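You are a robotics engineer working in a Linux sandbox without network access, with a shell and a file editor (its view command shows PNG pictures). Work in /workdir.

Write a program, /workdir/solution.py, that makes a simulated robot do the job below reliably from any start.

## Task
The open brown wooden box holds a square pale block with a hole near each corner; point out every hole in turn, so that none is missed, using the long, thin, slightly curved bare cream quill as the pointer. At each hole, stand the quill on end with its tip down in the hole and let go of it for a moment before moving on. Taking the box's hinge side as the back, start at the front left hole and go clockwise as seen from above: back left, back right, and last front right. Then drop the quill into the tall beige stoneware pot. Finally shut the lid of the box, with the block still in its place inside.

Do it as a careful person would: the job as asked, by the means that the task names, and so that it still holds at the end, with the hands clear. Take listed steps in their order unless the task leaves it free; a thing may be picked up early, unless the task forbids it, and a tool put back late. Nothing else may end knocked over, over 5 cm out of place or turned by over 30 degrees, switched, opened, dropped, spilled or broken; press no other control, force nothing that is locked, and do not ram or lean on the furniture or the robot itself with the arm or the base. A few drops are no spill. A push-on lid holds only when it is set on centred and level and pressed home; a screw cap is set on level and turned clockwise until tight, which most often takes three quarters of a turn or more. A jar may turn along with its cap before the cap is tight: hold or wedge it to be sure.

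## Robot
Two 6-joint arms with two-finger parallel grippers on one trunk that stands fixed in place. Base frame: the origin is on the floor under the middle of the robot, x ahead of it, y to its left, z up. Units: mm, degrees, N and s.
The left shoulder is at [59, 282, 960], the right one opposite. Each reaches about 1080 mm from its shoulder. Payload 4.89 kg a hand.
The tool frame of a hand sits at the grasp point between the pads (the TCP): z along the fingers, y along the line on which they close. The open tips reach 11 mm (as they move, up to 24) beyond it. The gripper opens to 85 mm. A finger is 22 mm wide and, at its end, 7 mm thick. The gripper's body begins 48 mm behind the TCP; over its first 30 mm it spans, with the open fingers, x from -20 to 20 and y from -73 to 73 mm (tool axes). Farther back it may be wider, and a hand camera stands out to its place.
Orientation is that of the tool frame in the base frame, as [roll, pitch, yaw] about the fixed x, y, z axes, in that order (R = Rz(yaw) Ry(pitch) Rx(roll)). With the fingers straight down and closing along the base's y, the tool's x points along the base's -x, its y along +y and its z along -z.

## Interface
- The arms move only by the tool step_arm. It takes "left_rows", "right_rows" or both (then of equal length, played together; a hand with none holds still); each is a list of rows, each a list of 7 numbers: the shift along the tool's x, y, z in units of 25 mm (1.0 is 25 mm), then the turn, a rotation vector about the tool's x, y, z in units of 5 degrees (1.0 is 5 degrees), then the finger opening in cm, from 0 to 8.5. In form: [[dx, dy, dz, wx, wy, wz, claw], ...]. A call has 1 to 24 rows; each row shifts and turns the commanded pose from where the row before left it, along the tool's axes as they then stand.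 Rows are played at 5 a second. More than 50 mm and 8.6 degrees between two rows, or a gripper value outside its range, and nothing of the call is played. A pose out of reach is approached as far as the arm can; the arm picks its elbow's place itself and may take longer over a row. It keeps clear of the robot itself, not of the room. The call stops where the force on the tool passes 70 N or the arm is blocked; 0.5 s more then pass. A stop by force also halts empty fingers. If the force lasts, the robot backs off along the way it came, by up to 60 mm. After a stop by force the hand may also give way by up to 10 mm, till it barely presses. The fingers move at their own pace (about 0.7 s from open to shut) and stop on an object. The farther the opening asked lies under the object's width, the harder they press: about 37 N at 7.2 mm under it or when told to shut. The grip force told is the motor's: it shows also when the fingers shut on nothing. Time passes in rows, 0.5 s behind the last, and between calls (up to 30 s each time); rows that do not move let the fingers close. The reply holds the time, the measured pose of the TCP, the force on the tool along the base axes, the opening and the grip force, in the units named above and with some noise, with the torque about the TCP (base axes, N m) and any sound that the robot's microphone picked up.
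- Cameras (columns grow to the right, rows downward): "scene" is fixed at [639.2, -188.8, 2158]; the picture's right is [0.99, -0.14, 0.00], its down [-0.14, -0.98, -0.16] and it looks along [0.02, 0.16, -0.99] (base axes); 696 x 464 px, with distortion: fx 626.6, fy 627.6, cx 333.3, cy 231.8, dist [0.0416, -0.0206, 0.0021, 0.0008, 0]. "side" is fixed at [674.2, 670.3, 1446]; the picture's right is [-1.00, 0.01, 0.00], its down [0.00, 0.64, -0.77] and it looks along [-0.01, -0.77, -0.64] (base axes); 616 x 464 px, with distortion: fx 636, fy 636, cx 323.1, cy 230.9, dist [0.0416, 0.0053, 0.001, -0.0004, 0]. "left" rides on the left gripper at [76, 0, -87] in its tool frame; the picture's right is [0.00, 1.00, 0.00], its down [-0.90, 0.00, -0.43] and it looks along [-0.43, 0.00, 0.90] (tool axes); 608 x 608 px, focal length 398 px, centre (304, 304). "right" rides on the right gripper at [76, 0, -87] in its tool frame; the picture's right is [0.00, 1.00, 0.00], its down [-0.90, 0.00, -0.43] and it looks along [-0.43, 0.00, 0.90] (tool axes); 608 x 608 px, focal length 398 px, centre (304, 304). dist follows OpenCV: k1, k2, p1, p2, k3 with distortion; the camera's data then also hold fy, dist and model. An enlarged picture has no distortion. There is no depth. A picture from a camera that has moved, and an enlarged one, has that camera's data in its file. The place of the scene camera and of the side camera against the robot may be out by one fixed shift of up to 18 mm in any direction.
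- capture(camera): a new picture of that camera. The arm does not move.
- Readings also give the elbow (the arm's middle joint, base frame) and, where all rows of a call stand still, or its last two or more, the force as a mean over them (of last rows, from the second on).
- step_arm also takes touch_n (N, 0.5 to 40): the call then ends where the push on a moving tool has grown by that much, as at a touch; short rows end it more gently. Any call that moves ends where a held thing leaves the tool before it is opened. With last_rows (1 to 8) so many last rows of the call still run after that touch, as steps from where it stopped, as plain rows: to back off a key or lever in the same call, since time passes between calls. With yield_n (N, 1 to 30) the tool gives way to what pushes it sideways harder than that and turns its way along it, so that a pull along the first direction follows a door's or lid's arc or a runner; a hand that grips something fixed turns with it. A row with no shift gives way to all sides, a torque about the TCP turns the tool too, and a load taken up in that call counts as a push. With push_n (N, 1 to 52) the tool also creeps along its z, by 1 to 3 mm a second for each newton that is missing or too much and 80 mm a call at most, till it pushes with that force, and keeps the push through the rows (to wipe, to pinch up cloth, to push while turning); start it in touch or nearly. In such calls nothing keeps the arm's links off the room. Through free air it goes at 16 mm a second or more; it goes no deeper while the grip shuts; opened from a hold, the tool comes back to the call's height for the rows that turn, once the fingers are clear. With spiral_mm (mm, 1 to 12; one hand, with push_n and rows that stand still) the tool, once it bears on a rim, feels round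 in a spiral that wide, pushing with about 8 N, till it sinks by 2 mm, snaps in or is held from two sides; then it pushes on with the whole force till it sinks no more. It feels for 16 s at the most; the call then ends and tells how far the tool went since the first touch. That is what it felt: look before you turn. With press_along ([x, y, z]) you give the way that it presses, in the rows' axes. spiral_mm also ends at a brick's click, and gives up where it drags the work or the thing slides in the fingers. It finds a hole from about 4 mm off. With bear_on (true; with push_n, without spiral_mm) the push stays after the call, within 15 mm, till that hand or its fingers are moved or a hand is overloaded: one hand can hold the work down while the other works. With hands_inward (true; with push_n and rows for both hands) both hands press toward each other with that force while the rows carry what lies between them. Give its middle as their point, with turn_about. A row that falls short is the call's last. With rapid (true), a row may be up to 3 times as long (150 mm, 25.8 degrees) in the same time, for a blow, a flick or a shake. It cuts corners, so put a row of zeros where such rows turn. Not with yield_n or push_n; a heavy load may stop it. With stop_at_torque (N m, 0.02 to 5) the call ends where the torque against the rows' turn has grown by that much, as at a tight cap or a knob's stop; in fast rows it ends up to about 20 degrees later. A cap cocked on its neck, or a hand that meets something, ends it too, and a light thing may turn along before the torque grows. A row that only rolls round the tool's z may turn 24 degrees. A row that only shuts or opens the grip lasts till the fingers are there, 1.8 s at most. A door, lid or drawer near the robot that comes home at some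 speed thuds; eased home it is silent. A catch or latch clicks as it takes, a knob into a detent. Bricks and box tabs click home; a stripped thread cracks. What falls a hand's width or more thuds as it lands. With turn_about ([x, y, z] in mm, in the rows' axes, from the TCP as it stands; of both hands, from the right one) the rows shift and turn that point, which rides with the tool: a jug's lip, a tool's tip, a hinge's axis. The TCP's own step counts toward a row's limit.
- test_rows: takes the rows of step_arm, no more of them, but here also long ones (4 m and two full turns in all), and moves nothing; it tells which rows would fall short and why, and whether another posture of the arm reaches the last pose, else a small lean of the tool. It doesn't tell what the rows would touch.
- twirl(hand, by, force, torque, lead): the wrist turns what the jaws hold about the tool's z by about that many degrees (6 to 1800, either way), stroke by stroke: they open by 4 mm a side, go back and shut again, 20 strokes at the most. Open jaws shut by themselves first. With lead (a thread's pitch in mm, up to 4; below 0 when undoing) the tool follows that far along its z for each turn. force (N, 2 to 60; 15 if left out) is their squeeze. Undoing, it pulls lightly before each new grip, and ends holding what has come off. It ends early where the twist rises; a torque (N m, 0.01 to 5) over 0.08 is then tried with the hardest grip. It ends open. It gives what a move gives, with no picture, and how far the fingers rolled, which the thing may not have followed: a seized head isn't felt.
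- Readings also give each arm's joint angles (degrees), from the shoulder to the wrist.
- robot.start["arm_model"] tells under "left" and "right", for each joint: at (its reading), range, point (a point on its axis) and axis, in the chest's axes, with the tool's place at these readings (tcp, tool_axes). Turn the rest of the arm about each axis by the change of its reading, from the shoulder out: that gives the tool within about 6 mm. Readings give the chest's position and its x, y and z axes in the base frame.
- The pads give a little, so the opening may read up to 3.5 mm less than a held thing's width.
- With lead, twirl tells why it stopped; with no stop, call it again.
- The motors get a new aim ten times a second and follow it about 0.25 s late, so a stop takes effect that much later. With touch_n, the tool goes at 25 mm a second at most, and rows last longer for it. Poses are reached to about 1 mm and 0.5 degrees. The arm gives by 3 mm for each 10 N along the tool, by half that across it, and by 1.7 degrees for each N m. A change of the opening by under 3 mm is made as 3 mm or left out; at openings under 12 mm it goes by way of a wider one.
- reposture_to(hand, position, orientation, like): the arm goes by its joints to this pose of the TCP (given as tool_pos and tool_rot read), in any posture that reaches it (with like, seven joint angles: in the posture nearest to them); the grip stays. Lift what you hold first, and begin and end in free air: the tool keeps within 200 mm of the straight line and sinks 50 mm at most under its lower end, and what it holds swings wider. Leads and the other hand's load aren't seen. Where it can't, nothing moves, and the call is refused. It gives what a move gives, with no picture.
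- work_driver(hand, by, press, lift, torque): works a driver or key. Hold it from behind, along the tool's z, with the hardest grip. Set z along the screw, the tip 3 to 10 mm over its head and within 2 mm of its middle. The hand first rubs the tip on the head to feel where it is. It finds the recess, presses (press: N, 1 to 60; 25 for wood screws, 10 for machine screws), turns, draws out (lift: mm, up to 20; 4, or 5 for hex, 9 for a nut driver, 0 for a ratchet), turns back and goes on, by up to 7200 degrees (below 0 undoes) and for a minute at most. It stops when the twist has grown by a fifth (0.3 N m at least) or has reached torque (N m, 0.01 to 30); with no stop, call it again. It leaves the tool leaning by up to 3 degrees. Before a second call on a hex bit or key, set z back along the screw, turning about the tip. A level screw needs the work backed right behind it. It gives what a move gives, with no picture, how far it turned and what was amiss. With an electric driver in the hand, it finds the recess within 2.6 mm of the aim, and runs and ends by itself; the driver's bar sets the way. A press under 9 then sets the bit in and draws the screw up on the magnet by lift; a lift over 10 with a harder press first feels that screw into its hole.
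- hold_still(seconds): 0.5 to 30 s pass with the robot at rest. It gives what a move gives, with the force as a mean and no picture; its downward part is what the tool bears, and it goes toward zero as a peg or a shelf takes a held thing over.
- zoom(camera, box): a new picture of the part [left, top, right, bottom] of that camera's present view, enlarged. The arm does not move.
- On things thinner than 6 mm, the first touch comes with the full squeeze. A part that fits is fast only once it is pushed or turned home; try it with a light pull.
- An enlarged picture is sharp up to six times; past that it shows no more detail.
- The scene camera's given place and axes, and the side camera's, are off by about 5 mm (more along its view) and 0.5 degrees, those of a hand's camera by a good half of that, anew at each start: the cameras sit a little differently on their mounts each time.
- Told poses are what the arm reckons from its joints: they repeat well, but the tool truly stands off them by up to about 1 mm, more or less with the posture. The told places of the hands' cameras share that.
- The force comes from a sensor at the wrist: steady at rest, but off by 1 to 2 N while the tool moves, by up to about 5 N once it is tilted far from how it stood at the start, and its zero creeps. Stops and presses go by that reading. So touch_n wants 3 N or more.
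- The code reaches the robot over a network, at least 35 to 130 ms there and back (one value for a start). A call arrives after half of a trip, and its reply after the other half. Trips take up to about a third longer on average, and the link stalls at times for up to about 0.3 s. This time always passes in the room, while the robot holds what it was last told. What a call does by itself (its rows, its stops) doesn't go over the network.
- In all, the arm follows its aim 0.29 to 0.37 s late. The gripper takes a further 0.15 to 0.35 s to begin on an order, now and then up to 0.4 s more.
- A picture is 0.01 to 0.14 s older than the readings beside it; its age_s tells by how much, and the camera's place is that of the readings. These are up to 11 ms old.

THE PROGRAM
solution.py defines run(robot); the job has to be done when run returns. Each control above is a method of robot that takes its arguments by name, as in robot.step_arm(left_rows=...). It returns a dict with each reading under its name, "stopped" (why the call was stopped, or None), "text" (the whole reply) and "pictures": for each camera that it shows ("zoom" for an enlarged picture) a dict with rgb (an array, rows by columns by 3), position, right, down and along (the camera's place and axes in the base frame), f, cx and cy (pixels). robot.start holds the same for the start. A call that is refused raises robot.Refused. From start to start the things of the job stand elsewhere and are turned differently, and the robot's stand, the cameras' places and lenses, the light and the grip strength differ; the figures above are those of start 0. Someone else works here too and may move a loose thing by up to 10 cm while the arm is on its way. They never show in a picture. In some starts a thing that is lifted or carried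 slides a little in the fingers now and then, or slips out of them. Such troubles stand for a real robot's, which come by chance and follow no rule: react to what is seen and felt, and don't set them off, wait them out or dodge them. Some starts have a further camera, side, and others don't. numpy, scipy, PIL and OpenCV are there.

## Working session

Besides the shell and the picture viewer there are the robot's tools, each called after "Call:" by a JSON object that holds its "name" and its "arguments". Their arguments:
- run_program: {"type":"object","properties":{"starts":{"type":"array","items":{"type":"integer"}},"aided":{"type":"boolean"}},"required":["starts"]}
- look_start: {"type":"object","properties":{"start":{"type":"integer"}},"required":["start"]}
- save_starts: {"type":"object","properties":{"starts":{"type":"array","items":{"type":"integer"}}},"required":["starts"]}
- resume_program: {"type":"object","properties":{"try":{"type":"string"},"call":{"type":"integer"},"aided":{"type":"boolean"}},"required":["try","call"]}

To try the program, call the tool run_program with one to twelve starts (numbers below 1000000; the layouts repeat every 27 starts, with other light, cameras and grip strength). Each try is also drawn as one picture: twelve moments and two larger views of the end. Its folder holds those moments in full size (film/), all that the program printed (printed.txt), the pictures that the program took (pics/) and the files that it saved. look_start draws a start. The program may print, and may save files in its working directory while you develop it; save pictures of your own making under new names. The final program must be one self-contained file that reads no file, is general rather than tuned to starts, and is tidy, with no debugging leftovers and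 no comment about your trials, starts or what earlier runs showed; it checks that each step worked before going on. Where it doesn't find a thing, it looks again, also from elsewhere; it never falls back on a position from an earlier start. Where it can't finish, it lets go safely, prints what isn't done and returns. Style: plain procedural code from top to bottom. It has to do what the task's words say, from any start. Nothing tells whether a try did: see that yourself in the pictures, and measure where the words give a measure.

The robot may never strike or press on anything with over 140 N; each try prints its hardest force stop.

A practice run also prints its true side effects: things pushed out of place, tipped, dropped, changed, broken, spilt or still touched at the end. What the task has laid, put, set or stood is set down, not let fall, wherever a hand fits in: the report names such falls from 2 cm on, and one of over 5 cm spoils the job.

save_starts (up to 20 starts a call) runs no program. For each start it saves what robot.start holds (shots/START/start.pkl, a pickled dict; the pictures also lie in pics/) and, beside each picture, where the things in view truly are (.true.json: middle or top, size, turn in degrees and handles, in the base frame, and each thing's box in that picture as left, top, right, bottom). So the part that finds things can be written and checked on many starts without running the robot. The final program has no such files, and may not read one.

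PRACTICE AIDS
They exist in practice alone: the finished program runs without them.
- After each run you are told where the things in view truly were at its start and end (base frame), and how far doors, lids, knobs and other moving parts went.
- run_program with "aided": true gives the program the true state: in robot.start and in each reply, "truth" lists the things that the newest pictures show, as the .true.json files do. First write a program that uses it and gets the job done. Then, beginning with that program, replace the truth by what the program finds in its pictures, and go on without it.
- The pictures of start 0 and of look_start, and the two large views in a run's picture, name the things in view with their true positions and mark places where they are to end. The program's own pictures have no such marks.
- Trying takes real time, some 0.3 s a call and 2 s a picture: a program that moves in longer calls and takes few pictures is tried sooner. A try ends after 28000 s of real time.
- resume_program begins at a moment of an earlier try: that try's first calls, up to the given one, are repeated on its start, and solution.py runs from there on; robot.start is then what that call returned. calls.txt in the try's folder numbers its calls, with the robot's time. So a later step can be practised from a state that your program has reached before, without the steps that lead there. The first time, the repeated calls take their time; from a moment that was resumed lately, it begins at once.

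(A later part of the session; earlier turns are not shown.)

View /tmp/m.png

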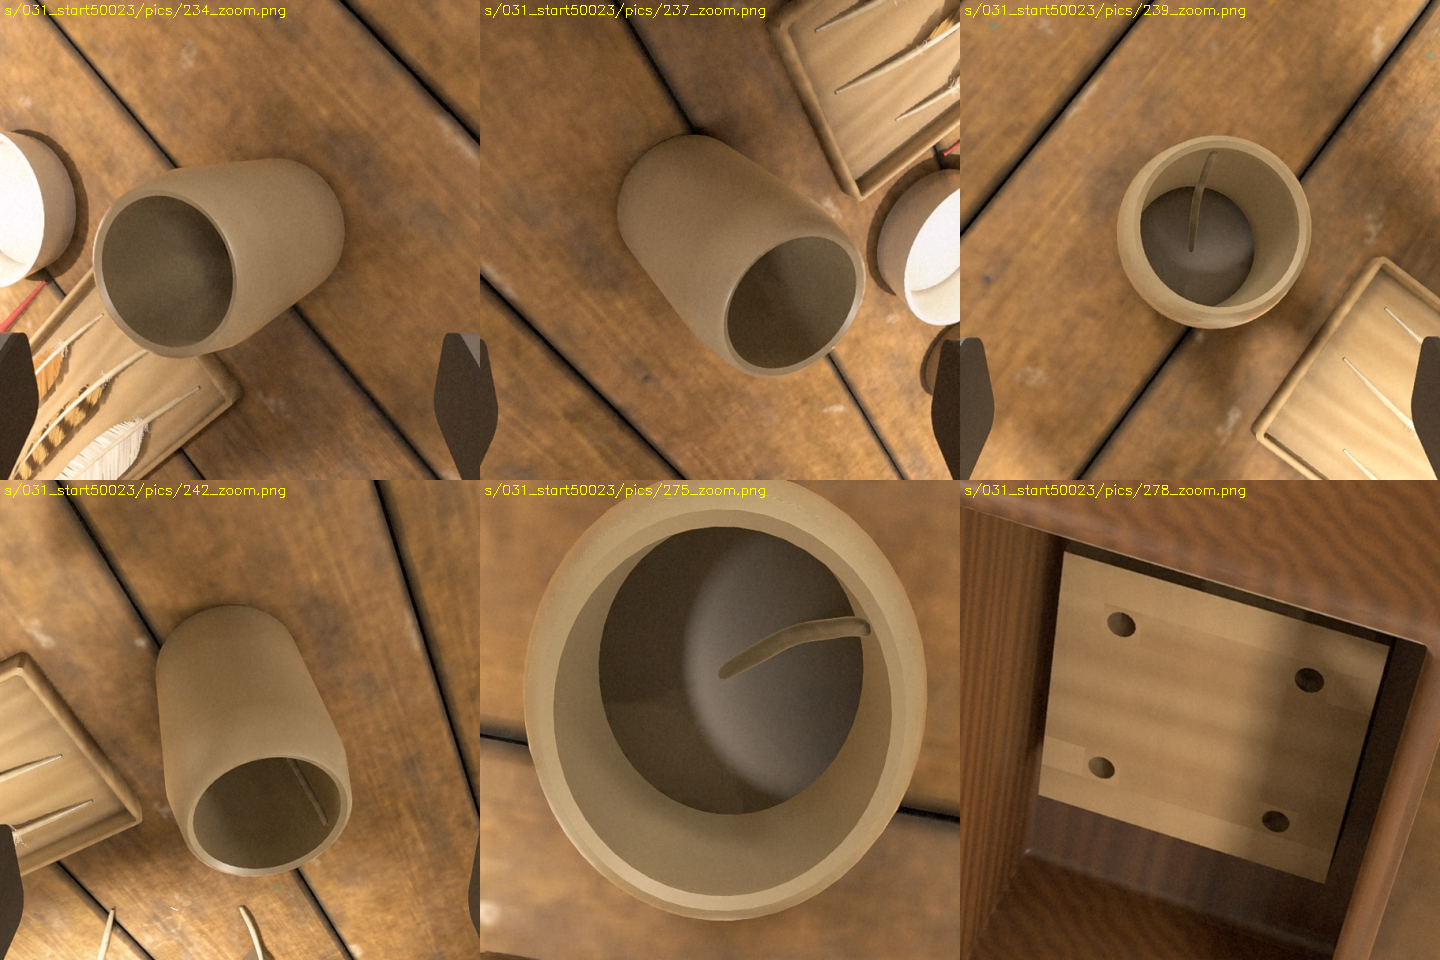

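```bash
cd /workdir; ls dev; wc -l dev/p*.py; cat dev/p1_motion.py
```

```text
base.py
dbg.py
ed.py
final.py
final_v1.txt
g.sh
mk.sh
mont.py
off.py
p1_motion.py
p2_cam.py
p3_block.py
p4_quillsee.py
p5_pick.py
p6_holes.py
p7_end.py
r.sh
stands.py
stub.py
sum.sh
v1
  411 dev/p1_motion.py
  150 dev/p2_cam.py
  272 dev/p3_block.py
  241 dev/p4_quillsee.py
  413 dev/p5_pick.py
  177 dev/p6_holes.py
  209 dev/p7_end.py
 1873 total
"""Point out the block's four holes with the quill, drop the quill into the pot and shut the box.

One hand works while the other one watches with its camera. Lengths are in mm, angles in degrees.
"""
import itertools
from types import SimpleNamespace

import cv2
import numpy as np
from scipy import ndimage, optimize
from scipy.spatial.transform import Rotation

UP = np.array([0.0, 0.0, 1.0])
HANDS = ("left", "right")
OTHER = {"left": "right", "right": "left"}

# The things. Their own frames have x towards the hinge, y to the left and z up from the table.
BENCH_HEIGHT = 760.0
BOX_HALF, BOX_HEIGHT, BOX_WALL = np.array([45.0, 75.0]), 70.0, 6.0
HINGE, LID_LENGTH, LID_THICKNESS = np.array([47.0, 0.0, 71.0]), 98.0, 6.0
KNOB, LID_UPRIGHT, LID_BACK = np.array([-82.7, 0.0, 20.0]), 92.0, 105.0
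BLOCK_HALF, BLOCK_TOP = 32.0, 23.2
HOLE_RADIUS, HOLE_DEPTH = 2.88, 12.0
HOLE_NAMES = ("front left", "back left", "back right", "front right")
HOLES = 19.0 * np.array([[-1, 1, 0], [1, 1, 0], [1, -1, 0], [-1, -1, 0]])
POT_RADIUS, POT_MOUTH, POT_HEIGHT = 42.0, 32.0, 125.0

# How far the clear part of the bench reaches before and behind the box's middle, and where the heap of feathers begins.
FREE_STRIP, CLUTTER = np.array([-115.0, 70.0]), 170.0

# The quill's middle line: x runs from its tip to its cut end, y along its bow.
QUILL_LENGTH = 120.0
QUILL_X = [0, 1.5, 3, 10, 30, 51, 64, 80, 94, 108, 115, 120]
QUILL_BOW = [0, 0.1, 0.15, 0.5, 1.5, 2.6, 3.0, 2.8, 2.2, 1.4, 0.8, 0]
QUILL_RADIUS = [1.1, 1.6, 1.9, 2.0, 2.1, 2.05, 2.0, 1.85, 1.7, 1.55, 1.45, 1.15]

# The hand, in its tool frame.
FINGER_END, FINGER_HALF = 24.0, 11.0
LENS = np.array([76.0, 0.0, -87.0])
LENS_AXES = np.array([[0, -0.9021, -0.4315], [1, 0, 0], [0, -0.4315, 0.9021]])

# How the quill is held, how high over the block its tip is carried, and where it feels for a hole.
GRIP_STATION, GRIP_DEPTH, PICK_OPENING, GRIP_OPENING = 100.0, 13.0, 14.0, 28.0
SKIM, HOVER = 16.0, 106.0
ASIDES = 1.5 * np.array([[0, 0, 0], [0, -1, 0], [0, 1, 0], [-1, 0, 0], [1, 0, 0], [0, 0, 0], [0, -2, 0], [0, 2, 0]])

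# A quill that lies on the block: how far behind the box's middle the hand fits in, with what tilt and opening.
NOOK, NOOK_TILT, NOOK_OPENING = 9.5, 8.0, 7.0

# Where the cameras go to look over the bench: hand, x, y, how far ahead it looks, roll.
LOOKOUTS = (("left", 780, 130, 0, 90), ("right", 780, -130, 0, -90), ("right", 780, -250, 0, 90),
            ("left", 780, 130, 0, -90), ("left", 720, 250, 120, 0), ("right", 720, -250, 120, 0),
            ("right", 640, -60, 60, 0), ("left", 640, 60, 60, 0))

# What the program knows at the moment; begin() sets it up.
S = SimpleNamespace()


class Trouble(Exception):
    """A step didn't work."""


SLIPPED, MISSED = "the quill has left the fingers", "the fingers missed the quill"


# ---------------------------------------------------------------- geometry

def norm(v):
    return np.linalg.norm(v, axis=-1)


def unit(v):
    v = np.asarray(v, float)
    return v / norm(v)[..., None]


def turn(vector):
    return Rotation.from_rotvec(np.asarray(vector, float), degrees=True).as_matrix()


def turn_between(a, b):
    """Rotation vector from orientation a to orientation b, in a's axes."""
    return Rotation.from_matrix(a.T @ b).as_rotvec(degrees=True)


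def axes(z, x):
    z = unit(z)
    x = unit(x - z * np.dot(x, z))
    return np.column_stack([x, np.cross(z, x), z])


def place(frame, points):
    return frame[0] + np.asarray(points, float) @ frame[1].T


def local(frame, points):
    return (np.asarray(points, float) - frame[0]) @ frame[1]


def compose(outer, inner):
    return place(outer, inner[0]), outer[1] @ inner[1]


def inverse(frame):
    return -frame[0] @ frame[1], frame[1].T


def shifted(frame, shift):
    return frame[0] + shift, frame[1]


def quill_line(x):
    x = np.asarray(x, float)
    return np.stack([x, np.interp(x, QUILL_X, QUILL_BOW), 0 * x], -1)


def tangent(quill, station):
    """The quill's direction at the station, away from its tip."""
    return unit(np.diff(place(quill, quill_line([max(station - 8, 0), station + 8])), axis=0)[0])


def level(heading):
    return np.array([np.cos(np.radians(heading)), np.sin(np.radians(heading)), 0.0])


def heading_of(direction):
    return np.degrees(np.arctan2(direction[1], direction[0]))


def lid_frame(angle, box=None):
    """Origin on the hinge; the lid runs along -x and its outer face looks along z."""
    return compose(box or S.box, (HINGE, turn([0, angle, 0])))


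# ---------------------------------------------------------------- kinematics

def read_arm(start, hand):
    model = start["arm_model"][hand]
    point, axis, tcp = (np.array(model[key], float) for key in ("point", "axis", "tcp"))
    wrist = point[5] + axis[5] * np.dot(tcp - point[5], axis[5])
    links = [norm(v - axis[1] * np.dot(v, axis[1]))
             for v in (point[3] - point[1], point[4] - point[3], wrist - point[4])]
    return SimpleNamespace(sign=np.sign(axis[0][2]), base=point[0] + start["chest position"],
                           offset=np.dot(wrist - point[0], axis[1]), links=links, tool=norm(tcp - wrist),
                           limits=np.array(model["range"], float)[[0, 1, 3, 4, 5, 6]])


def skeleton(hand, joints):
    """The tool's pose, and the arm's side direction, elbow, forearm end and wrist."""
    arm, q = S.arms[hand], np.radians(joints)
    ahead = np.array([np.cos(q[0]), arm.sign * np.sin(q[0]), 0])
    side = np.array([-ahead[1], ahead[0], 0])
    pitches = np.array([q[1], q[1] + q[2], q[1] + q[2] - q[3] + np.pi / 2, q[1] + q[2] - q[3]])
    upper, fore, link, back = np.outer(np.sin(pitches), ahead) + np.outer(np.cos(pitches), UP)
    elbow = arm.base + arm.links[0] * upper
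    end = elbow + arm.links[1] * fore
    wrist = end + arm.links[2] * link + arm.offset * side
    z = arm.sign * np.cos(q[4]) * side - np.sin(q[4]) * back
    across = -arm.sign * np.cos(q[4]) * back - np.sin(q[4]) * side
    cos, sin = np.cos(q[5]), arm.sign * np.sin(q[5])
    orientation = np.column_stack([-link * cos - across * sin, link * sin - across * cos, z])
    return (wrist + arm.tool * z, orientation), side, elbow, end, wrist


def solve_arm(hand, pose):
    """Joint angles for a pose of the tool, or None where it lies beyond easy reach."""
    arm, (position, orientation) = S.arms[hand], pose
    z = orientation[:, 2]
    wrist = position - arm.tool * z - arm.base
    if norm(wrist[:2]) < 250:
        return None
    heading = np.arctan2(wrist[1], wrist[0]) - np.arcsin(arm.offset / norm(wrist[:2]))
    ahead = np.array([np.cos(heading), np.sin(heading), 0])
    side = np.array([-ahead[1], ahead[0], 0])
    pitch = np.arctan2(-z @ ahead, -z[2])
    link = np.cos(pitch) * ahead - np.sin(pitch) * UP
    end = wrist - arm.links[2] * link
    a, b = arm.links[:2]
    cos = ((end @ ahead) ** 2 + end[2] ** 2 - a * a - b * b) / (2 * a * b)
    if abs(cos) > 1:
        return None
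    elbow = np.arccos(cos)
    shoulder = np.arctan2(end @ ahead, end[2]) - np.arctan2(b * np.sin(elbow), a + b * cos)
    roll = np.arctan2(link @ orientation[:, 1], -link @ orientation[:, 0])
    joints = np.degrees([arm.sign * heading, shoulder, elbow, shoulder + elbow - pitch,
                         np.arccos(np.clip(arm.sign * z @ side, -1, 1)), arm.sign * roll])
    inside = np.all(joints > arm.limits[:, 0] + 4) and np.all(joints < arm.limits[:, 1] - 4)
    return joints if inside and joints[2] > 10 and 15 < joints[4] < 165 else None


def pose_of(hand):
    angles = S.reading[hand + "_tool_rot"]
    return np.array(S.reading[hand + "_tool_pos"], float), Rotation.from_euler("xyz", angles, degrees=True).as_matrix()


def nearest_hands(point):
    return sorted(HANDS, key=lambda hand: norm(S.arms[hand].base - point))


def joints_of(hand):
    return np.array(S.reading[hand + "_joint angles"], float)[[0, 1, 3, 4, 5, 6]]


# ---------------------------------------------------------------- clearance

def hand_balls(opening):
    """Balls (x, y, z, radius) in the tool frame that cover the fingers, the camera and the wrist."""
    end = FINGER_END - 13 * (opening / 85) ** 3
    pad, knuckle = opening / 2 + 4, 52 + 0.13 * opening
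    finger = [[x, pad, end - z, 6] for x in (-6, 6) for z in (5, 15, 25)]
    finger += [[0, pad + 8, end - 38, 15], [0, (pad + 8 + knuckle) / 2, end - 58, 17], [0, knuckle, end - 82, 16],
               [0, 22, -70, 26]]
    finger = np.array(finger, float)
    body = [[0, 0, -z, 42] for z in (105, 135, 165, 195)] + [[0, 0, -242, 52], [0, 0, -270, 46]]
    return np.vstack([finger, finger * [1, -1, 1, 1], body, [[-46, 0, -95, 34], [55, 0, -112, 20], [84, 0, -99, 32]]])


def arm_balls(hand, joints, opening):
    pose, side, elbow, end, wrist = skeleton(hand, joints)
    arm = S.arms[hand]
    balls = hand_balls(opening)
    balls[:, :3] = place(pose, balls[:, :3])
    inward = side * arm.offset
    for a, b, count, radius in ((wrist, end + inward, 3, 48), (end + 1.1 * inward, end - 0.1 * inward, 4, 54),
                                (end, elbow, 8, 52), (elbow + inward, arm.base + inward, 6, 70)):
        balls = np.vstack([balls, np.column_stack([np.linspace(a, b, count), np.full(count, radius)])])
    return balls, pose


def quill_balls(quill):
    return np.column_stack([place(quill, quill_line(np.linspace(0, QUILL_LENGTH, 13))), np.full(13, 3.0)])


def slab_distance(frame, low, high, points):
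    inside = local(frame, points)
    gap = np.maximum(np.array(low) - inside, inside - np.array(high))
    return norm(np.maximum(gap, 0)) + np.minimum(gap.max(1), 0)


def room_distance(points):
    """Distance of points from the box, its lid, the block and the pot."""
    distance = np.full(len(points), 500.0)
    if S.box is not None:
        inside = local(S.box, points)
        wall = np.abs((np.abs(inside[:, :2]) - BOX_HALF + BOX_WALL / 2).max(1)) - BOX_WALL / 2
        gap = np.column_stack([wall, inside[:, 2] - BOX_HEIGHT])
        distance = norm(np.maximum(gap, 0)) + np.minimum(gap.max(1), 0)
        lid, half = lid_frame(S.lid), BOX_HALF[1]
        distance = np.minimum(distance, slab_distance(lid, [-LID_LENGTH, -half, 0], [0, half, LID_THICKNESS], points))
        distance = np.minimum(distance, slab_distance(lid, [-90, -8, 0], [-74, 8, 22], points))
        distance = np.minimum(distance, slab_distance(S.box, [*-BOX_HALF, 0], [*BOX_HALF, BOX_WALL], points))
        distance = np.minimum(distance, slab_distance(S.block, [-BLOCK_HALF] * 2 + [-20], [BLOCK_HALF] * 2 + [0], points))
    if S.pot is not None:
        radius = norm(points[:, :2] - S.pot[:2])
        gap = np.column_stack([np.maximum(radius - POT_RADIUS, POT_MOUTH - radius), points[:, 2] - S.pot[2]])
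        distance = np.minimum(distance, norm(np.maximum(gap, 0)) + np.minimum(gap.max(1), 0))
    return distance


def ball_gap(a, b):
    return (norm(a[:, None, :3] - b[None, :, :3]) - a[:, None, 3] - b[None, :, 3]).min()


def other_balls(hand):
    return arm_balls(OTHER[hand], joints_of(OTHER[hand]), S.opening[OTHER[hand]])[0]


def clearances(hand, joints, opening, others):
    """Free room towards the table, the things on it, the other arm and a standing quill."""
    balls, pose = arm_balls(hand, joints, opening)
    standing = 500.0 if S.standing is None else ball_gap(balls, quill_balls(S.standing))
    if S.holder == hand:
        balls = np.vstack([balls, quill_balls(compose(pose, S.grasp))])
    return np.array([(balls[:, 2] - balls[:, 3]).min() - S.table, (room_distance(balls[:, :3]) - balls[:, 3]).min(),
                     ball_gap(balls, others) if others is not None else 500.0, standing])


def is_free(hand, pose, opening, least, others=None):
    """Whether the pose is in reach and leaves at least these four clearances."""
    joints = solve_arm(hand, pose)
    return joints is not None and bool(np.all(clearances(hand, joints, opening, others) >= least))


# ---------------------------------------------------------------- moving

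def play(hand, poses, rest=1, **options):
    """Send the hand through the poses. With touch_n it ends at a touch, and tells so; any other stop is trouble."""
    rows, last = [], pose_of(hand)
    claw = S.opening[hand] / 10
    for pose in poses:
        shift, spin = local(last, pose[0]) / 25, turn_between(last[1], pose[1]) / 5
        rows.append([*shift.tolist(), *spin.tolist(), claw])
        last = pose
    rows += [[0.0] * 6 + [claw]] * rest
    force = np.array(S.reading[hand + "_force"])
    for first in range(0, len(rows), 24):
        try:
            S.reading = S.robot.step_arm(**{hand + "_rows": rows[first:first + 24]}, **options)
        except S.robot.Refused as refusal:
            raise Trouble("a move was refused (%s)" % refusal)
        stopped = S.reading["stopped"]
        if S.holder == hand and not holds(hand):
            LOG('LOST', hand, stopped, held_quill()[0] - S.block[0], held_quill()[1][:, 0])
            raise Trouble(SLIPPED)
        if stopped and "as much as was asked" in stopped:
            return True
        if stopped or "out of reach" in S.reading["text"]:
            raise Trouble(stopped or "a pose is out of reach")
        if norm(S.reading[hand + "_force"] - force) > options.get("touch_n", np.inf):
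            return True
    return False


def holds(hand):
    """Whether the fingers press on something as thin as the quill."""
    return S.reading[hand + "_grasp_force"] > 6 and 1.2 < S.reading[hand + "_gripper_width"] < 6


def line(a, b, step=30.0):
    spin = turn_between(a[1], b[1])
    count = int(max(norm(b[0] - a[0]) / step, norm(spin) / min(6, step / 2))) + 1
    return [(a[0] + (b[0] - a[0]) * t, a[1] @ turn(spin * t)) for t in np.arange(1, count + 1) / count]


def glide(hand, pose, step=30.0, **options):
    return play(hand, line(pose_of(hand), pose, step), **options)


def set_fingers(hand, opening):
    """Move the fingers, and wait till they are there or press on something."""
    if S.opening[hand] != opening:
        S.opening[hand] = float(opening)
        for _ in range(5):
            before = S.reading[hand + "_gripper_width"]
            play(hand, [], rest=4)
            width = S.reading[hand + "_gripper_width"]
            pressing = abs(width - before) < 0.6 and S.reading[hand + "_grasp_force"] > 2
            if pressing or opening > 12 and abs(width - opening) < 1.5:
                break


def swing(hand, a, b):
    """Poses from a to b: the point goes straight where it can, the turn follows the joints."""
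    qa, qb = solve_arm(hand, a), solve_arm(hand, b)
    qa = joints_of(hand) if qa is None else qa
    if qb is None:
        return None
    count = int(max(norm(b[0] - a[0]) / 28, np.abs(qb - qa).max() / 6)) + 1
    while True:
        times = np.arange(count + 1) / count
        joints = [qa + (qb - qa) * t for t in times]
        poses = [skeleton(hand, q)[0] for q in joints]
        direct = [(a[0] + (b[0] - a[0]) * t, pose[1]) for t, pose in zip(times, poses)]
        solved = [solve_arm(hand, pose) for pose in direct[1:]]
        if all(q is not None for q in solved) and np.abs(np.diff([qa] + solved, axis=0)).max() < 12:
            poses, joints = direct, [qa] + solved
        if all(norm(u[0] - v[0]) < 36 and norm(turn_between(u[1], v[1])) < 7 for u, v in zip(poses, poses[1:])):
            return list(zip(poses[1:], joints[1:]))
        count += 1 + count // 5


def raised(hand, pose, height):
    """The pose lifted, and drawn towards the shoulder as far as the reach asks."""
    home = unit((S.arms[hand].base - pose[0]) * [1, 1, 0])
    for back in range(0, 200, 20):
        candidate = shifted(pose, height * UP + back * home)
        if solve_arm(hand, candidate) is not None:
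            return candidate
    return pose


def route(hand, goal, by_home=False):
    """A free way to the goal, with more room to spare the farther it is from both ends; or None."""
    start, joints = pose_of(hand), solve_arm(hand, goal)
    if joints is None:
        return None
    others, opening = other_balls(hand), S.opening[hand]
    ends = [(pose[0], clearances(hand, q, opening, others)) for pose, q in ((start, joints_of(hand)), (goal, joints))]
    for first, last in ((0, 0), (0, 50), (50, 0), (50, 50), (0, 120), (120, 0), (120, 120), (190, 190)):
        stops = [start, raised(hand, start, first)][:1 + bool(first)] + [S.home[hand]] * by_home
        stops += [raised(hand, goal, last)] * bool(last) + [goal]
        legs = [swing(hand, a, b) for a, b in zip(stops, stops[1:])]
        if any(leg is None for leg in legs):
            continue
        path = [step for leg in legs for step in leg]
        for pose, q in path:
            need = np.array([55.0, 25.0, 25.0, 25.0])
            for position, room in ends:
                gone = np.array([norm(pose[0] - position)] + [norm((pose[0] - position)[:2])] * 3)
                need = np.minimum(need, np.minimum(room - 2, [55, 10, 15, 15]) + 0.2 * np.maximum(gone - 15, 0))
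            if np.any(clearances(hand, q, opening, others) < need):
                break
        else:
            return [pose for pose, _ in path]
    return None


def travel(hand, goal):
    """Go to the goal by a free way. Where the arms are in each other's way, empty hands go home first."""
    joints = solve_arm(hand, goal)
    if joints is None:
        raise Trouble("a pose is out of reach")
    for mover in (OTHER[hand], hand, OTHER[hand], None):
        if clearances(hand, joints, S.opening[hand], other_balls(hand))[2] > (12 if mover else 3):
            path = route(hand, goal) or (route(hand, goal, True) if mover is None or hand != S.holder else None)
            if path is not None:
                play(hand, path)
                return
        if mover not in (None, S.holder) and norm(pose_of(mover)[0] - S.home[mover][0]) > 20:
            play(mover, route(mover, S.home[mover]) or [])
    raise Trouble("no free way for the %s hand" % hand)
```

```bash
cd /workdir; cat dev/p2_cam.py dev/p3_block.py
```

```text
# ---------------------------------------------------------------- cameras

def view_of(picture, camera):
    if camera in HANDS:
        told = compose(pose_of(camera), (LENS, LENS_AXES))
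    else:
        told = np.array(picture["position"], float), axes(picture["along"], np.array(picture["right"], float))
    dist = picture.get("dist")
    arms = np.vstack([arm_balls(hand, joints_of(hand), S.opening[hand])[0] for hand in HANDS])
    return SimpleNamespace(rgb=np.asarray(picture["rgb"]), camera=camera, told=told, arms=arms,
                           dist=None if dist is None else np.array(dist),
                           focal=np.array([picture["f"], picture.get("fy") or picture["f"]]),
                           centre=np.array([picture["cx"], picture["cy"]]))


def lens_frame(view, mount=None):
    """The camera's pose with the error of its mount taken out."""
    mount = S.mount[view.camera] if mount is None else mount
    return compose(view.told, (mount[:3], turn(mount[3:])))


def project(view, points, frame=None):
    seen = local(frame or lens_frame(view), points)
    flat = seen[..., :2] / np.maximum(seen[..., 2:], 1)
    if view.dist is not None:
        k1, k2, p1, p2, k3 = view.dist
        x, y = np.clip(flat[..., 0], -1.2, 1.2), np.clip(flat[..., 1], -1.2, 1.2)
        r = x * x + y * y
        gain = 1 + r * (k1 + r * (k2 + r * k3))
        flat = np.stack([x * gain + 2 * p1 * x * y + p2 * (r + 2 * x * x),
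                         y * gain + 2 * p2 * x * y + p1 * (r + 2 * y * y)], -1)
    return flat * view.focal + view.centre - 0.5


def sample(image, pixels):
    pixels = pixels.astype(np.float32)
    return cv2.remap(image, pixels[..., 0], pixels[..., 1], cv2.INTER_LINEAR, borderValue=(np.nan,) * 4)


def smoothed(view, point, grain):
    """The picture with details finer than the grain (mm at that point) blurred away."""
    sigma = grain * view.focal[0] / norm(point - view.told[0])
    return cv2.GaussianBlur(view.rgb.astype(np.float32), (0, 0), max(sigma, 0.3))


def paleness(image):
    """High on cream, low on brown wood, and nearly blind to the wood's grain."""
    shade = np.log(image + 6)
    return shade[..., 1] - 0.8 * shade[..., 0]


def top_view(view, frame, half, step):
    """The picture redrawn on the frame's plane, with rows along its x, and the place of each pixel."""
    x, y = (np.arange(-h, h + step / 2, step) for h in half)
    grid = place(frame, np.stack(np.meshgrid(x, y, [0.0], indexing="ij"), -1)[:, :, 0])
    return sample(smoothed(view, frame[0], 0.45 * step), project(view, grid)), grid


def footprint(view, height):
    """The middle and half size of the part of the bench that the view shows at the height."""
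    x, y = np.meshgrid(np.arange(450, 1101, 25.0), np.arange(-700, 701, 25.0))
    points = np.column_stack([x.ravel(), y.ravel(), np.full(x.size, height)])
    pixels = project(view, points)
    points = points[np.all((pixels > 0) & (pixels < view.rgb.shape[1::-1]), 1)]
    if len(points) == 0:
        return (np.array([750.0, 0, height]), np.eye(3)), np.array([100.0, 100.0])
    return ((points.min(0) + points.max(0)) / 2, np.eye(3)), np.ptp(points, axis=0)[:2] / 2 + 25


def moved(image, shift):
    """At each pixel, the value found the given rows and columns farther on."""
    matrix = np.float32([[1, 0, shift[1]], [0, 1, shift[0]]])
    return cv2.warpAffine(image, matrix, image.shape[1::-1], flags=cv2.WARP_INVERSE_MAP | cv2.INTER_LINEAR,
                          borderMode=cv2.BORDER_REPLICATE)


def compass(count):
    angles = np.arange(count) * 2 * np.pi / count
    return np.column_stack([np.cos(angles), np.sin(angles)])


def peaks(score, count, apart, least):
    score, found = np.nan_to_num(score, nan=-9.0), []
    while len(found) < count and score.max() > least:
        i, j = np.unravel_index(score.argmax(), score.shape)
        found.append((i, j))
        score[max(i - apart, 0):i + apart + 1, max(j - apart, 0):j + apart + 1] = -9
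    return found


def look(camera):
    S.views[camera] = view_of(S.robot.capture(camera=camera)["pictures"][camera], camera)
    return S.views[camera]


def look_closely(camera, points, margin):
    """An enlarged picture of the points, with a margin in mm around them."""
    whole = S.views[camera]
    if camera in HANDS:
        whole = SimpleNamespace(**{**vars(whole), "told": compose(pose_of(camera), (LENS, LENS_AXES))})
    points = np.atleast_2d(points)
    pixels = project(whole, points)
    border = margin * whole.focal[0] / norm(points - whole.told[0]).min()
    size = np.array(whole.rgb.shape[1::-1], float)
    share = np.clip(((np.ptp(pixels, axis=0) + 2 * border) / size).max(), 1 / 6, 1)
    if share > 0.9:
        return look(camera)
    corner = np.clip((pixels.min(0) + pixels.max(0) - share * size) / 2, 0, size * (1 - share))
    box = [int(v) for v in (*corner, *(corner + share * size))]
    return view_of(S.robot.zoom(camera=camera, box=box)["pictures"]["zoom"], camera)


def viewing_pose(hand, eye, target, roll=0.0, others=None):
    """A free pose with the camera at the eye and the target in its picture, rolled about as asked; else None.

    With no roll the camera is on the robot's side of the fingers; 90 puts it on the arm's outer side.
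    """
    arm = S.arms[hand]
    inward = unit((arm.base - eye) * [1, 1, 0])
    for more, lean in sorted(itertools.product(range(-165, 181, 15), (0, 12, 24)), key=lambda c: abs(c[0]) + 2 * c[1]):
        aimed = axes(target - eye, -turn(arm.sign * (roll + more) * UP) @ inward)[:, [1, 0, 2]] * [-1, 1, 1]
        aimed = turn(lean * np.cross(UP, inward)) @ aimed
        pose = compose((eye, aimed), inverse((LENS, LENS_AXES)))
        seen = local((eye, aimed), target)
        if seen[1] < 0.06 * seen[2] and is_free(hand, pose, S.opening[hand], (60, 30, 25, 30), others):
            return pose
    return None


def begin(robot):
    """Read the arms' model and the first pictures; nothing is known yet of where the things are."""
    vars(S).clear()
    start = robot.start
    S.robot, S.reading = robot, start
    S.arms = {hand: read_arm(start, hand) for hand in HANDS}
    S.opening = {hand: 85.0 for hand in HANDS}
    S.home = {hand: (S.arms[hand].base + [410, -60 * S.arms[hand].sign, 170], turn([0, 180, 0])) for hand in HANDS}
    S.views = {camera: view_of(picture, camera) for camera, picture in start["pictures"].items()}
    S.mount = {camera: np.zeros(6) for camera in S.views}
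    S.sightings = []                                # holes as the hand cameras have seen them
    S.table, S.lid = BENCH_HEIGHT, LID_UPRIGHT      # first guesses, till they are measured
    S.box = S.block = S.pot = None                  # frames of the box and the block's top; the middle of the pot's mouth
    S.holder, S.grasp = None, None                  # the hand that holds the quill, and the quill's pose in it
    S.standing = S.hole = None                      # the standing quill's pose, and its hole
    S.worker = "left"                               # the hand that was last at the standing quill
    S.lost, S.misses = None, 0                      # where the quill was when it got away; grips missed in a row
    S.doubtful = S.unsure = False                   # whether the held, or the standing, quill has to be measured anew
    S.bias = {hand: np.zeros(3) for hand in HANDS}  # how far off their seen places the holes have been felt


# ---------------------------------------------------------------- the block and its holes

def round_openings(view, frame, half, radius, step):
    """Centres of the dark round openings of that radius in the frame's plane, the clearest first."""
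    image, grid = top_view(view, frame, half, step)
    grey = cv2.GaussianBlur(np.nan_to_num(image.mean(2)) + 8, (0, 0), 1.0)
    shade, size = np.log(grey), radius / step
    rises = [moved(shade, u * (size + 3.2)) - moved(shade, u * (size - 3.2)) for u in compass(16)]
    score = np.tanh(np.sort(rises, 0)[2:10] / 0.4).mean(0)
    centres, rays, radii = [], compass(48), size + np.arange(-5.2, 5.2, 0.2)
    for i, j in peaks(cv2.GaussianBlur(score, (0, 0), 1.0), 8, 16, 0.12):
        spokes = np.array([i, j])[:, None, None] + rays.T[:, :, None] * radii
        edge = radii[np.gradient(ndimage.map_coordinates(grey, spokes, mode="nearest"), axis=1).argmax(1)]
        fit = optimize.least_squares(lambda c: rays @ c[:2] + c[2] - edge, [0, 0, size], loss="cauchy", f_scale=0.4)
        RAW.append((grid[i, j], score[i, j], np.median(np.abs(fit.fun)), fit.x[2] * step))
        if np.median(np.abs(fit.fun)) < 0.42 and abs(fit.x[2] / size - 1) < 0.1:
            centres.append(grid[i, j] + frame[1][:, :2] @ fit.x[:2] * step)
    return np.reshape(centres, (-1, 3))


def spot_block(view):
    """Likely frames of the block: places where four dark dots make a square of the right size."""
    image, grid = top_view(view, *footprint(view, S.table + BLOCK_TOP), 1.0)
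    shade = cv2.GaussianBlur(np.log(image.mean(2) + 8), (0, 0), 1.0)
    dots = np.nan_to_num(np.min([moved(shade, 6 * u) for u in compass(8)], 0) - shade, nan=-1)
    dots = ndimage.maximum_filter(np.tanh(dots / 0.3), 3)
    spins = [turn(yaw * UP) for yaw in range(-45, 45, 3)]
    scores = np.array([np.sort([moved(dots, hole) for hole in HOLES @ spin.T], 0)[:2].mean(0) for spin in spins])
    scores = ndimage.gaussian_filter(scores, 1, mode="nearest")
    RAW.extend((grid[i, j], scores[:, i, j].max()) for i, j in peaks(scores.max(0), 3, 40, 0.0))
    return [(grid[i, j], spins[scores[:, i, j].argmax()]) for i, j in peaks(scores.max(0), 2, 40, 0.35)]


def spot_pot(view):
    return round_openings(view, *footprint(view, S.table + POT_HEIGHT), POT_MOUTH, 1.25)


def sight_holes(view, doubt):
    """The holes seen in the view, as {number: place}, taking the block to be within the doubt (mm)."""
    spots, holes = round_openings(view, S.block, [26 + doubt] * 2, HOLE_RADIUS, 0.25), place(S.block, HOLES)
    best = {}
    for spot, hole in itertools.product(spots, holes):
        if norm(spot - hole) < doubt:
            gaps = norm(spots[:, None] - (holes + spot - hole))
            found = {k: spots[gaps[:, k].argmin()] for k in range(4) if gaps[:, k].min() < 1 + 0.1 * doubt}
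            best = max(best, found, key=len)
    return best


def move_block(block):
    """Take the block, and the box with it, to be in this place."""
    S.box, S.block = compose(block, compose(inverse(S.block), S.box)), block


def adjust():
    """Fit the block's place and the errors of the hand cameras' mounts to all sightings of holes."""
    def unpack(x):
        return (S.block[0] + x[:3], S.block[1] @ turn(x[3] * UP)), dict(zip(HANDS, x[4:].reshape(2, 6)))

    def misfit(x):
        block, mounts = unpack(x)
        parts = [x[4:] / np.tile([2.5, 2.5, 2.5, 0.3, 0.3, 0.3], 2)]
        for view, numbers, pixels, weight in S.sightings:
            scale = norm(block[0] - view.told[0]) / view.focal[0]
            seen = project(view, place(block, HOLES[numbers]), lens_frame(view, mounts[view.camera]))
            parts.append(((seen - pixels) * scale * weight / 0.4).ravel())
        return np.concatenate(parts + [[(block[0][2] - BENCH_HEIGHT - BLOCK_TOP) / 4]])

    fit = optimize.least_squares(misfit, np.r_[np.zeros(4), S.mount["left"], S.mount["right"]], loss="soft_l1", f_scale=2)
    block, mounts = unpack(fit.x)
    move_block(block)
    S.table = block[0][2] - BLOCK_TOP
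    S.mount.update(mounts)


def follow_block(view):
    """Correct the block's place by the holes in the view: it lies loose and may have been nudged."""
    found = sight_holes(view, 8)
    if len(found) >= 2:
        model, seen = HOLES[list(found)], local(S.block, np.array(list(found.values())))
        a, b = model - model.mean(0), seen - seen.mean(0)
        spin = turn(np.degrees(np.arctan2(np.cross(a, b)[:, 2].sum(), (a * b).sum())) * UP)
        S.block = compose(S.block, (seen.mean(0) - spin @ model.mean(0), spin))
    return len(found) >= 2


def outline_merit(view, image, corners):
    """How well the outline around these corners parts dark wood inside from paler things outside."""
    hull = cv2.convexHull(project(view, corners).astype(np.float32))[:, 0]
    sides, scale = np.roll(hull, -1, 0) - hull, view.focal[0] / norm(corners.mean(0) - view.told[0])
    points = hull[:, None] + np.linspace(0.04, 0.96, 20)[:, None] * sides[:, None]
    outward = 1.3 * scale * unit(sides[:, None, ::-1] * [1, -1] + 1e-6)
    step = np.nan_to_num(sample(image, points + outward) - sample(image, points - outward))
    return np.tanh(np.maximum(step, -0.2)).mean(1) @ norm(sides) / scale / 500


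def measure_box(views, angles, quarters=(0,)):
    """Fit the box and the angle of its lid to the views; the hinge may lie so many quarter turns farther round."""
    images = [smoothed(view, S.block[0], 0.9) for view in views]
    images = [(view, paleness(image) / 0.12, np.log(image.mean(2) + 6) / 0.5) for view, image in zip(views, images)]
    cube = np.array(list(itertools.product((0, 1), repeat=3)))
    mouth = [*BOX_WALL - BOX_HALF, BOX_HEIGHT - 1] + cube * [*2 * (BOX_HALF - BOX_WALL), 0]
    lid = [0.5 - LID_LENGTH, 0.5 - BOX_HALF[1], 0.5] + cube * [LID_LENGTH - 5, 2 * BOX_HALF[1] - 1, LID_THICKNESS - 1]

    def frame(state):
        return compose(S.box, (np.array([*state[:2], 0.0]), turn(state[2] * UP)))

    def merit(state):
        outlines = place(frame(state), mouth), place(lid_frame(state[3], frame(state)), lid)
        return np.mean([outline_merit(view, light, outlines[0]) * (state[3] > 45) + outline_merit(view, pale, outlines[1])
                        for view, pale, light in images])

    shifts = np.vstack([[0, 0], 3 * compass(6), 6 * compass(10)])
    states = [np.array([*shift, 90.0 * quarter, angle]) for quarter in quarters for angle in angles for shift in shifts]
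    state = max(states, key=merit)
    for step in (2.0, 2.0, 1.0, 1.0, 0.5):
        state = max(state + step * np.array(list(itertools.product((0, -1, 1), repeat=4))) * [1, 1, 0.6, 1], key=merit)
    quality = merit(state)
    DBG('box', *views, state, quality)
    RAW.append([round(float(max(merit(s) for s in states if s[2] == 90 * q)), 2) for q in quarters])
    S.box, S.lid = frame(state), state[3]
    return round(state[2] / 90), quality


def watching_pose(hand):
    """Where this hand's camera looks into the box from the side while the other hand works."""
    for aside, height in ((250, 285), (275, 305), (300, 330), (200, 330)):
        eye = place(S.block, [-50, -S.arms[hand].sign * aside, height])
        pose = viewing_pose(hand, eye, S.block[0] + 60 * UP, 70)
        if pose is not None:
            return pose
    return None


def close_pose(hand):
    """Where the camera sees the holes from as near, and with the hand turned, as it will be at work."""
    for heading, slant in itertools.product(sorted(range(-45, 46, 15), key=abs), (45, 55)):
        ahead = level(heading_of(S.box[1][:, 0]) + heading)
        orientation = axes(ahead * np.sin(np.radians(slant)) - UP * np.cos(np.radians(slant)), -UP)
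        pose = place(S.block, [10, 0, 0]) - 112 * ahead + 135 * UP - orientation @ LENS, orientation
        if is_free(hand, pose, S.opening[hand], (15, 10, 0, 0)):
            return pose
    return None


def take_sighting(hand, pose, weight):
    """Look at the holes from the pose and learn from them; tells whether they were seen."""
    if pose is None:
        return False
    travel(hand, pose)
    view = look_closely(hand, place(S.block, HOLES), 22)
    found = sight_holes(view, 18)
    DBG('cal', hand, view, found)
    if len(found) >= 2:
        S.sightings.append((view, list(found), project(view, np.array(list(found.values()))), weight))
        adjust()
    return len(found) >= 2


def overviews(first=None):
    """Pictures of the bench from above, taken from one place after another, the first over the given point."""
    nearby = [] if first is None else [("left" if first[1] > 0 else "right", first[0] - 40, first[1], 40, 0)]
    for hand, x, y, ahead, roll in nearby + list(LOOKOUTS):
        eye = np.array([x, y, S.table + 420])
        pose = viewing_pose(hand, eye, eye + [ahead, 0, -420], roll)
        if pose is not None and hand != S.holder:
            travel(hand, pose)
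            DBG('over', look(hand))
            yield look(hand)


def find_block():
    """The block's frame, with x turned away from the robot."""
    before = S.block
    for view in overviews():
        for block in spot_block(view):
            S.block = block
            found = len(sight_holes(look_closely(view.camera, place(block, HOLES), 15), 6)) >= 3
            S.block = before
            if found:
                return block
    raise Trouble("the block with the holes isn't found")


def find_box():
    """Find the block, learn from its holes how the hand cameras are mounted, and measure the box around it."""
    S.block = find_block()
    S.box, S.sightings, views = shifted(S.block, -BLOCK_TOP * UP), [], []
    for hand in HANDS:
        seen = 0
        for offset, roll in (((-70, 60, 340), 0), ((-60, 200, 300), -60), ((-40, 100, 300), 150)):
            eye = S.block[0] + np.array(offset) * [1, -S.arms[hand].sign, 1]
            if take_sighting(hand, viewing_pose(hand, eye, S.block[0] + 25 * UP, roll), 1):
                seen += 1
                views.append(look(hand))
        if seen < 2:
            raise Trouble("the %s camera doesn't see the holes" % hand)
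    quarters, quality = measure_box(views, range(75, 106, 3), range(4))
    if quality < 0.6:
        raise Trouble("the open box isn't seen around the block")
    S.block = S.block[0], S.block[1] @ turn(90 * quarters * UP)
    S.sightings = [(view, (np.array(numbers) + quarters) % 4, *rest) for view, numbers, *rest in S.sightings]
    for hand in HANDS[::-1]:
        set_fingers(hand, PICK_OPENING)
        take_sighting(hand, close_pose(hand), 3)
        take_sighting(hand, watching_pose(hand), 3)
        set_fingers(hand, 85)
    DBG('block', S.block[0], heading_of(S.block[1][:, 0]), S.mount['left'], S.mount['right'])


def post_watcher(watcher):
    """Put this hand's camera where it looks into the box from the side."""
    pose = watching_pose(watcher)
    if pose is None:
        raise Trouble("the %s camera can't be placed to watch" % watcher)
    set_fingers(watcher, 85)
    if norm(pose[0] - pose_of(watcher)[0]) > 15:
        travel(watcher, pose)


def check_box(watcher):
    """See that the box stands where it did; if it doesn't, find it again and tell so."""
    post_watcher(watcher)
    if follow_block(look_closely(watcher, place(S.block, HOLES), 22)):
        return
    DBG('noblock', look(watcher))
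    before, (middle, spin) = S.block, find_block()
    quarters = round((heading_of(before[1][:, 0]) - heading_of(spin[:, 0])) / 90)
    move_block((middle, spin @ turn(90 * quarters * UP)))
    if S.standing is not None:
        S.standing = compose(S.block, compose(inverse(before), S.standing))
    post_watcher(watcher)
    if norm(S.block[0] - before[0]) > 6:
        raise Trouble("the box has been moved")


def follow_pot(view):
    """Correct the pot's place by its mouth in the view; tells whether it is seen near where it was."""
    found = round_openings(view, (np.array([*S.pot[:2], S.table + POT_HEIGHT]), np.eye(3)), [160, 160], POT_MOUTH, 1.25)
    DBG('pot', view, found, S.pot)
    if len(found):
        S.pot = found[norm(found - S.pot).argmin()]
    return len(found) > 0


def pot_watching_pose(hand):
    """Where this hand's camera looks into the pot from its own side."""
    for aside, ahead, height in itertools.product((200, 280, 360, 440), (-40, -120, -200), (260, 330)):
        eye = S.pot + [ahead, -S.arms[hand].sign * aside, height]
        pose = viewing_pose(hand, eye, S.pot + 20 * UP, 70, other_balls(hand))
        if pose is not None and route(hand, pose) is not None:
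            return pose
    return None


def find_pot():
    """Find the pot's mouth, and make sure of its height by seeing it from a second place."""
    for view in overviews():
        for mouth in spot_pot(view):
            S.pot, hand = mouth, view.camera
            eye = lens_frame(view)[0]
            for aside in (130, -130):
                pose = viewing_pose(hand, (eye + mouth) / 2 * [1, 1, 0] + [-90, aside, eye[2]], mouth, 0)
                if pose is not None:
                    travel(hand, pose)
                    if follow_pot(look(hand)) and norm(S.pot - mouth) < 6:
                        return
                    S.pot = mouth
            S.pot = None
    raise Trouble("the pot isn't found")
```

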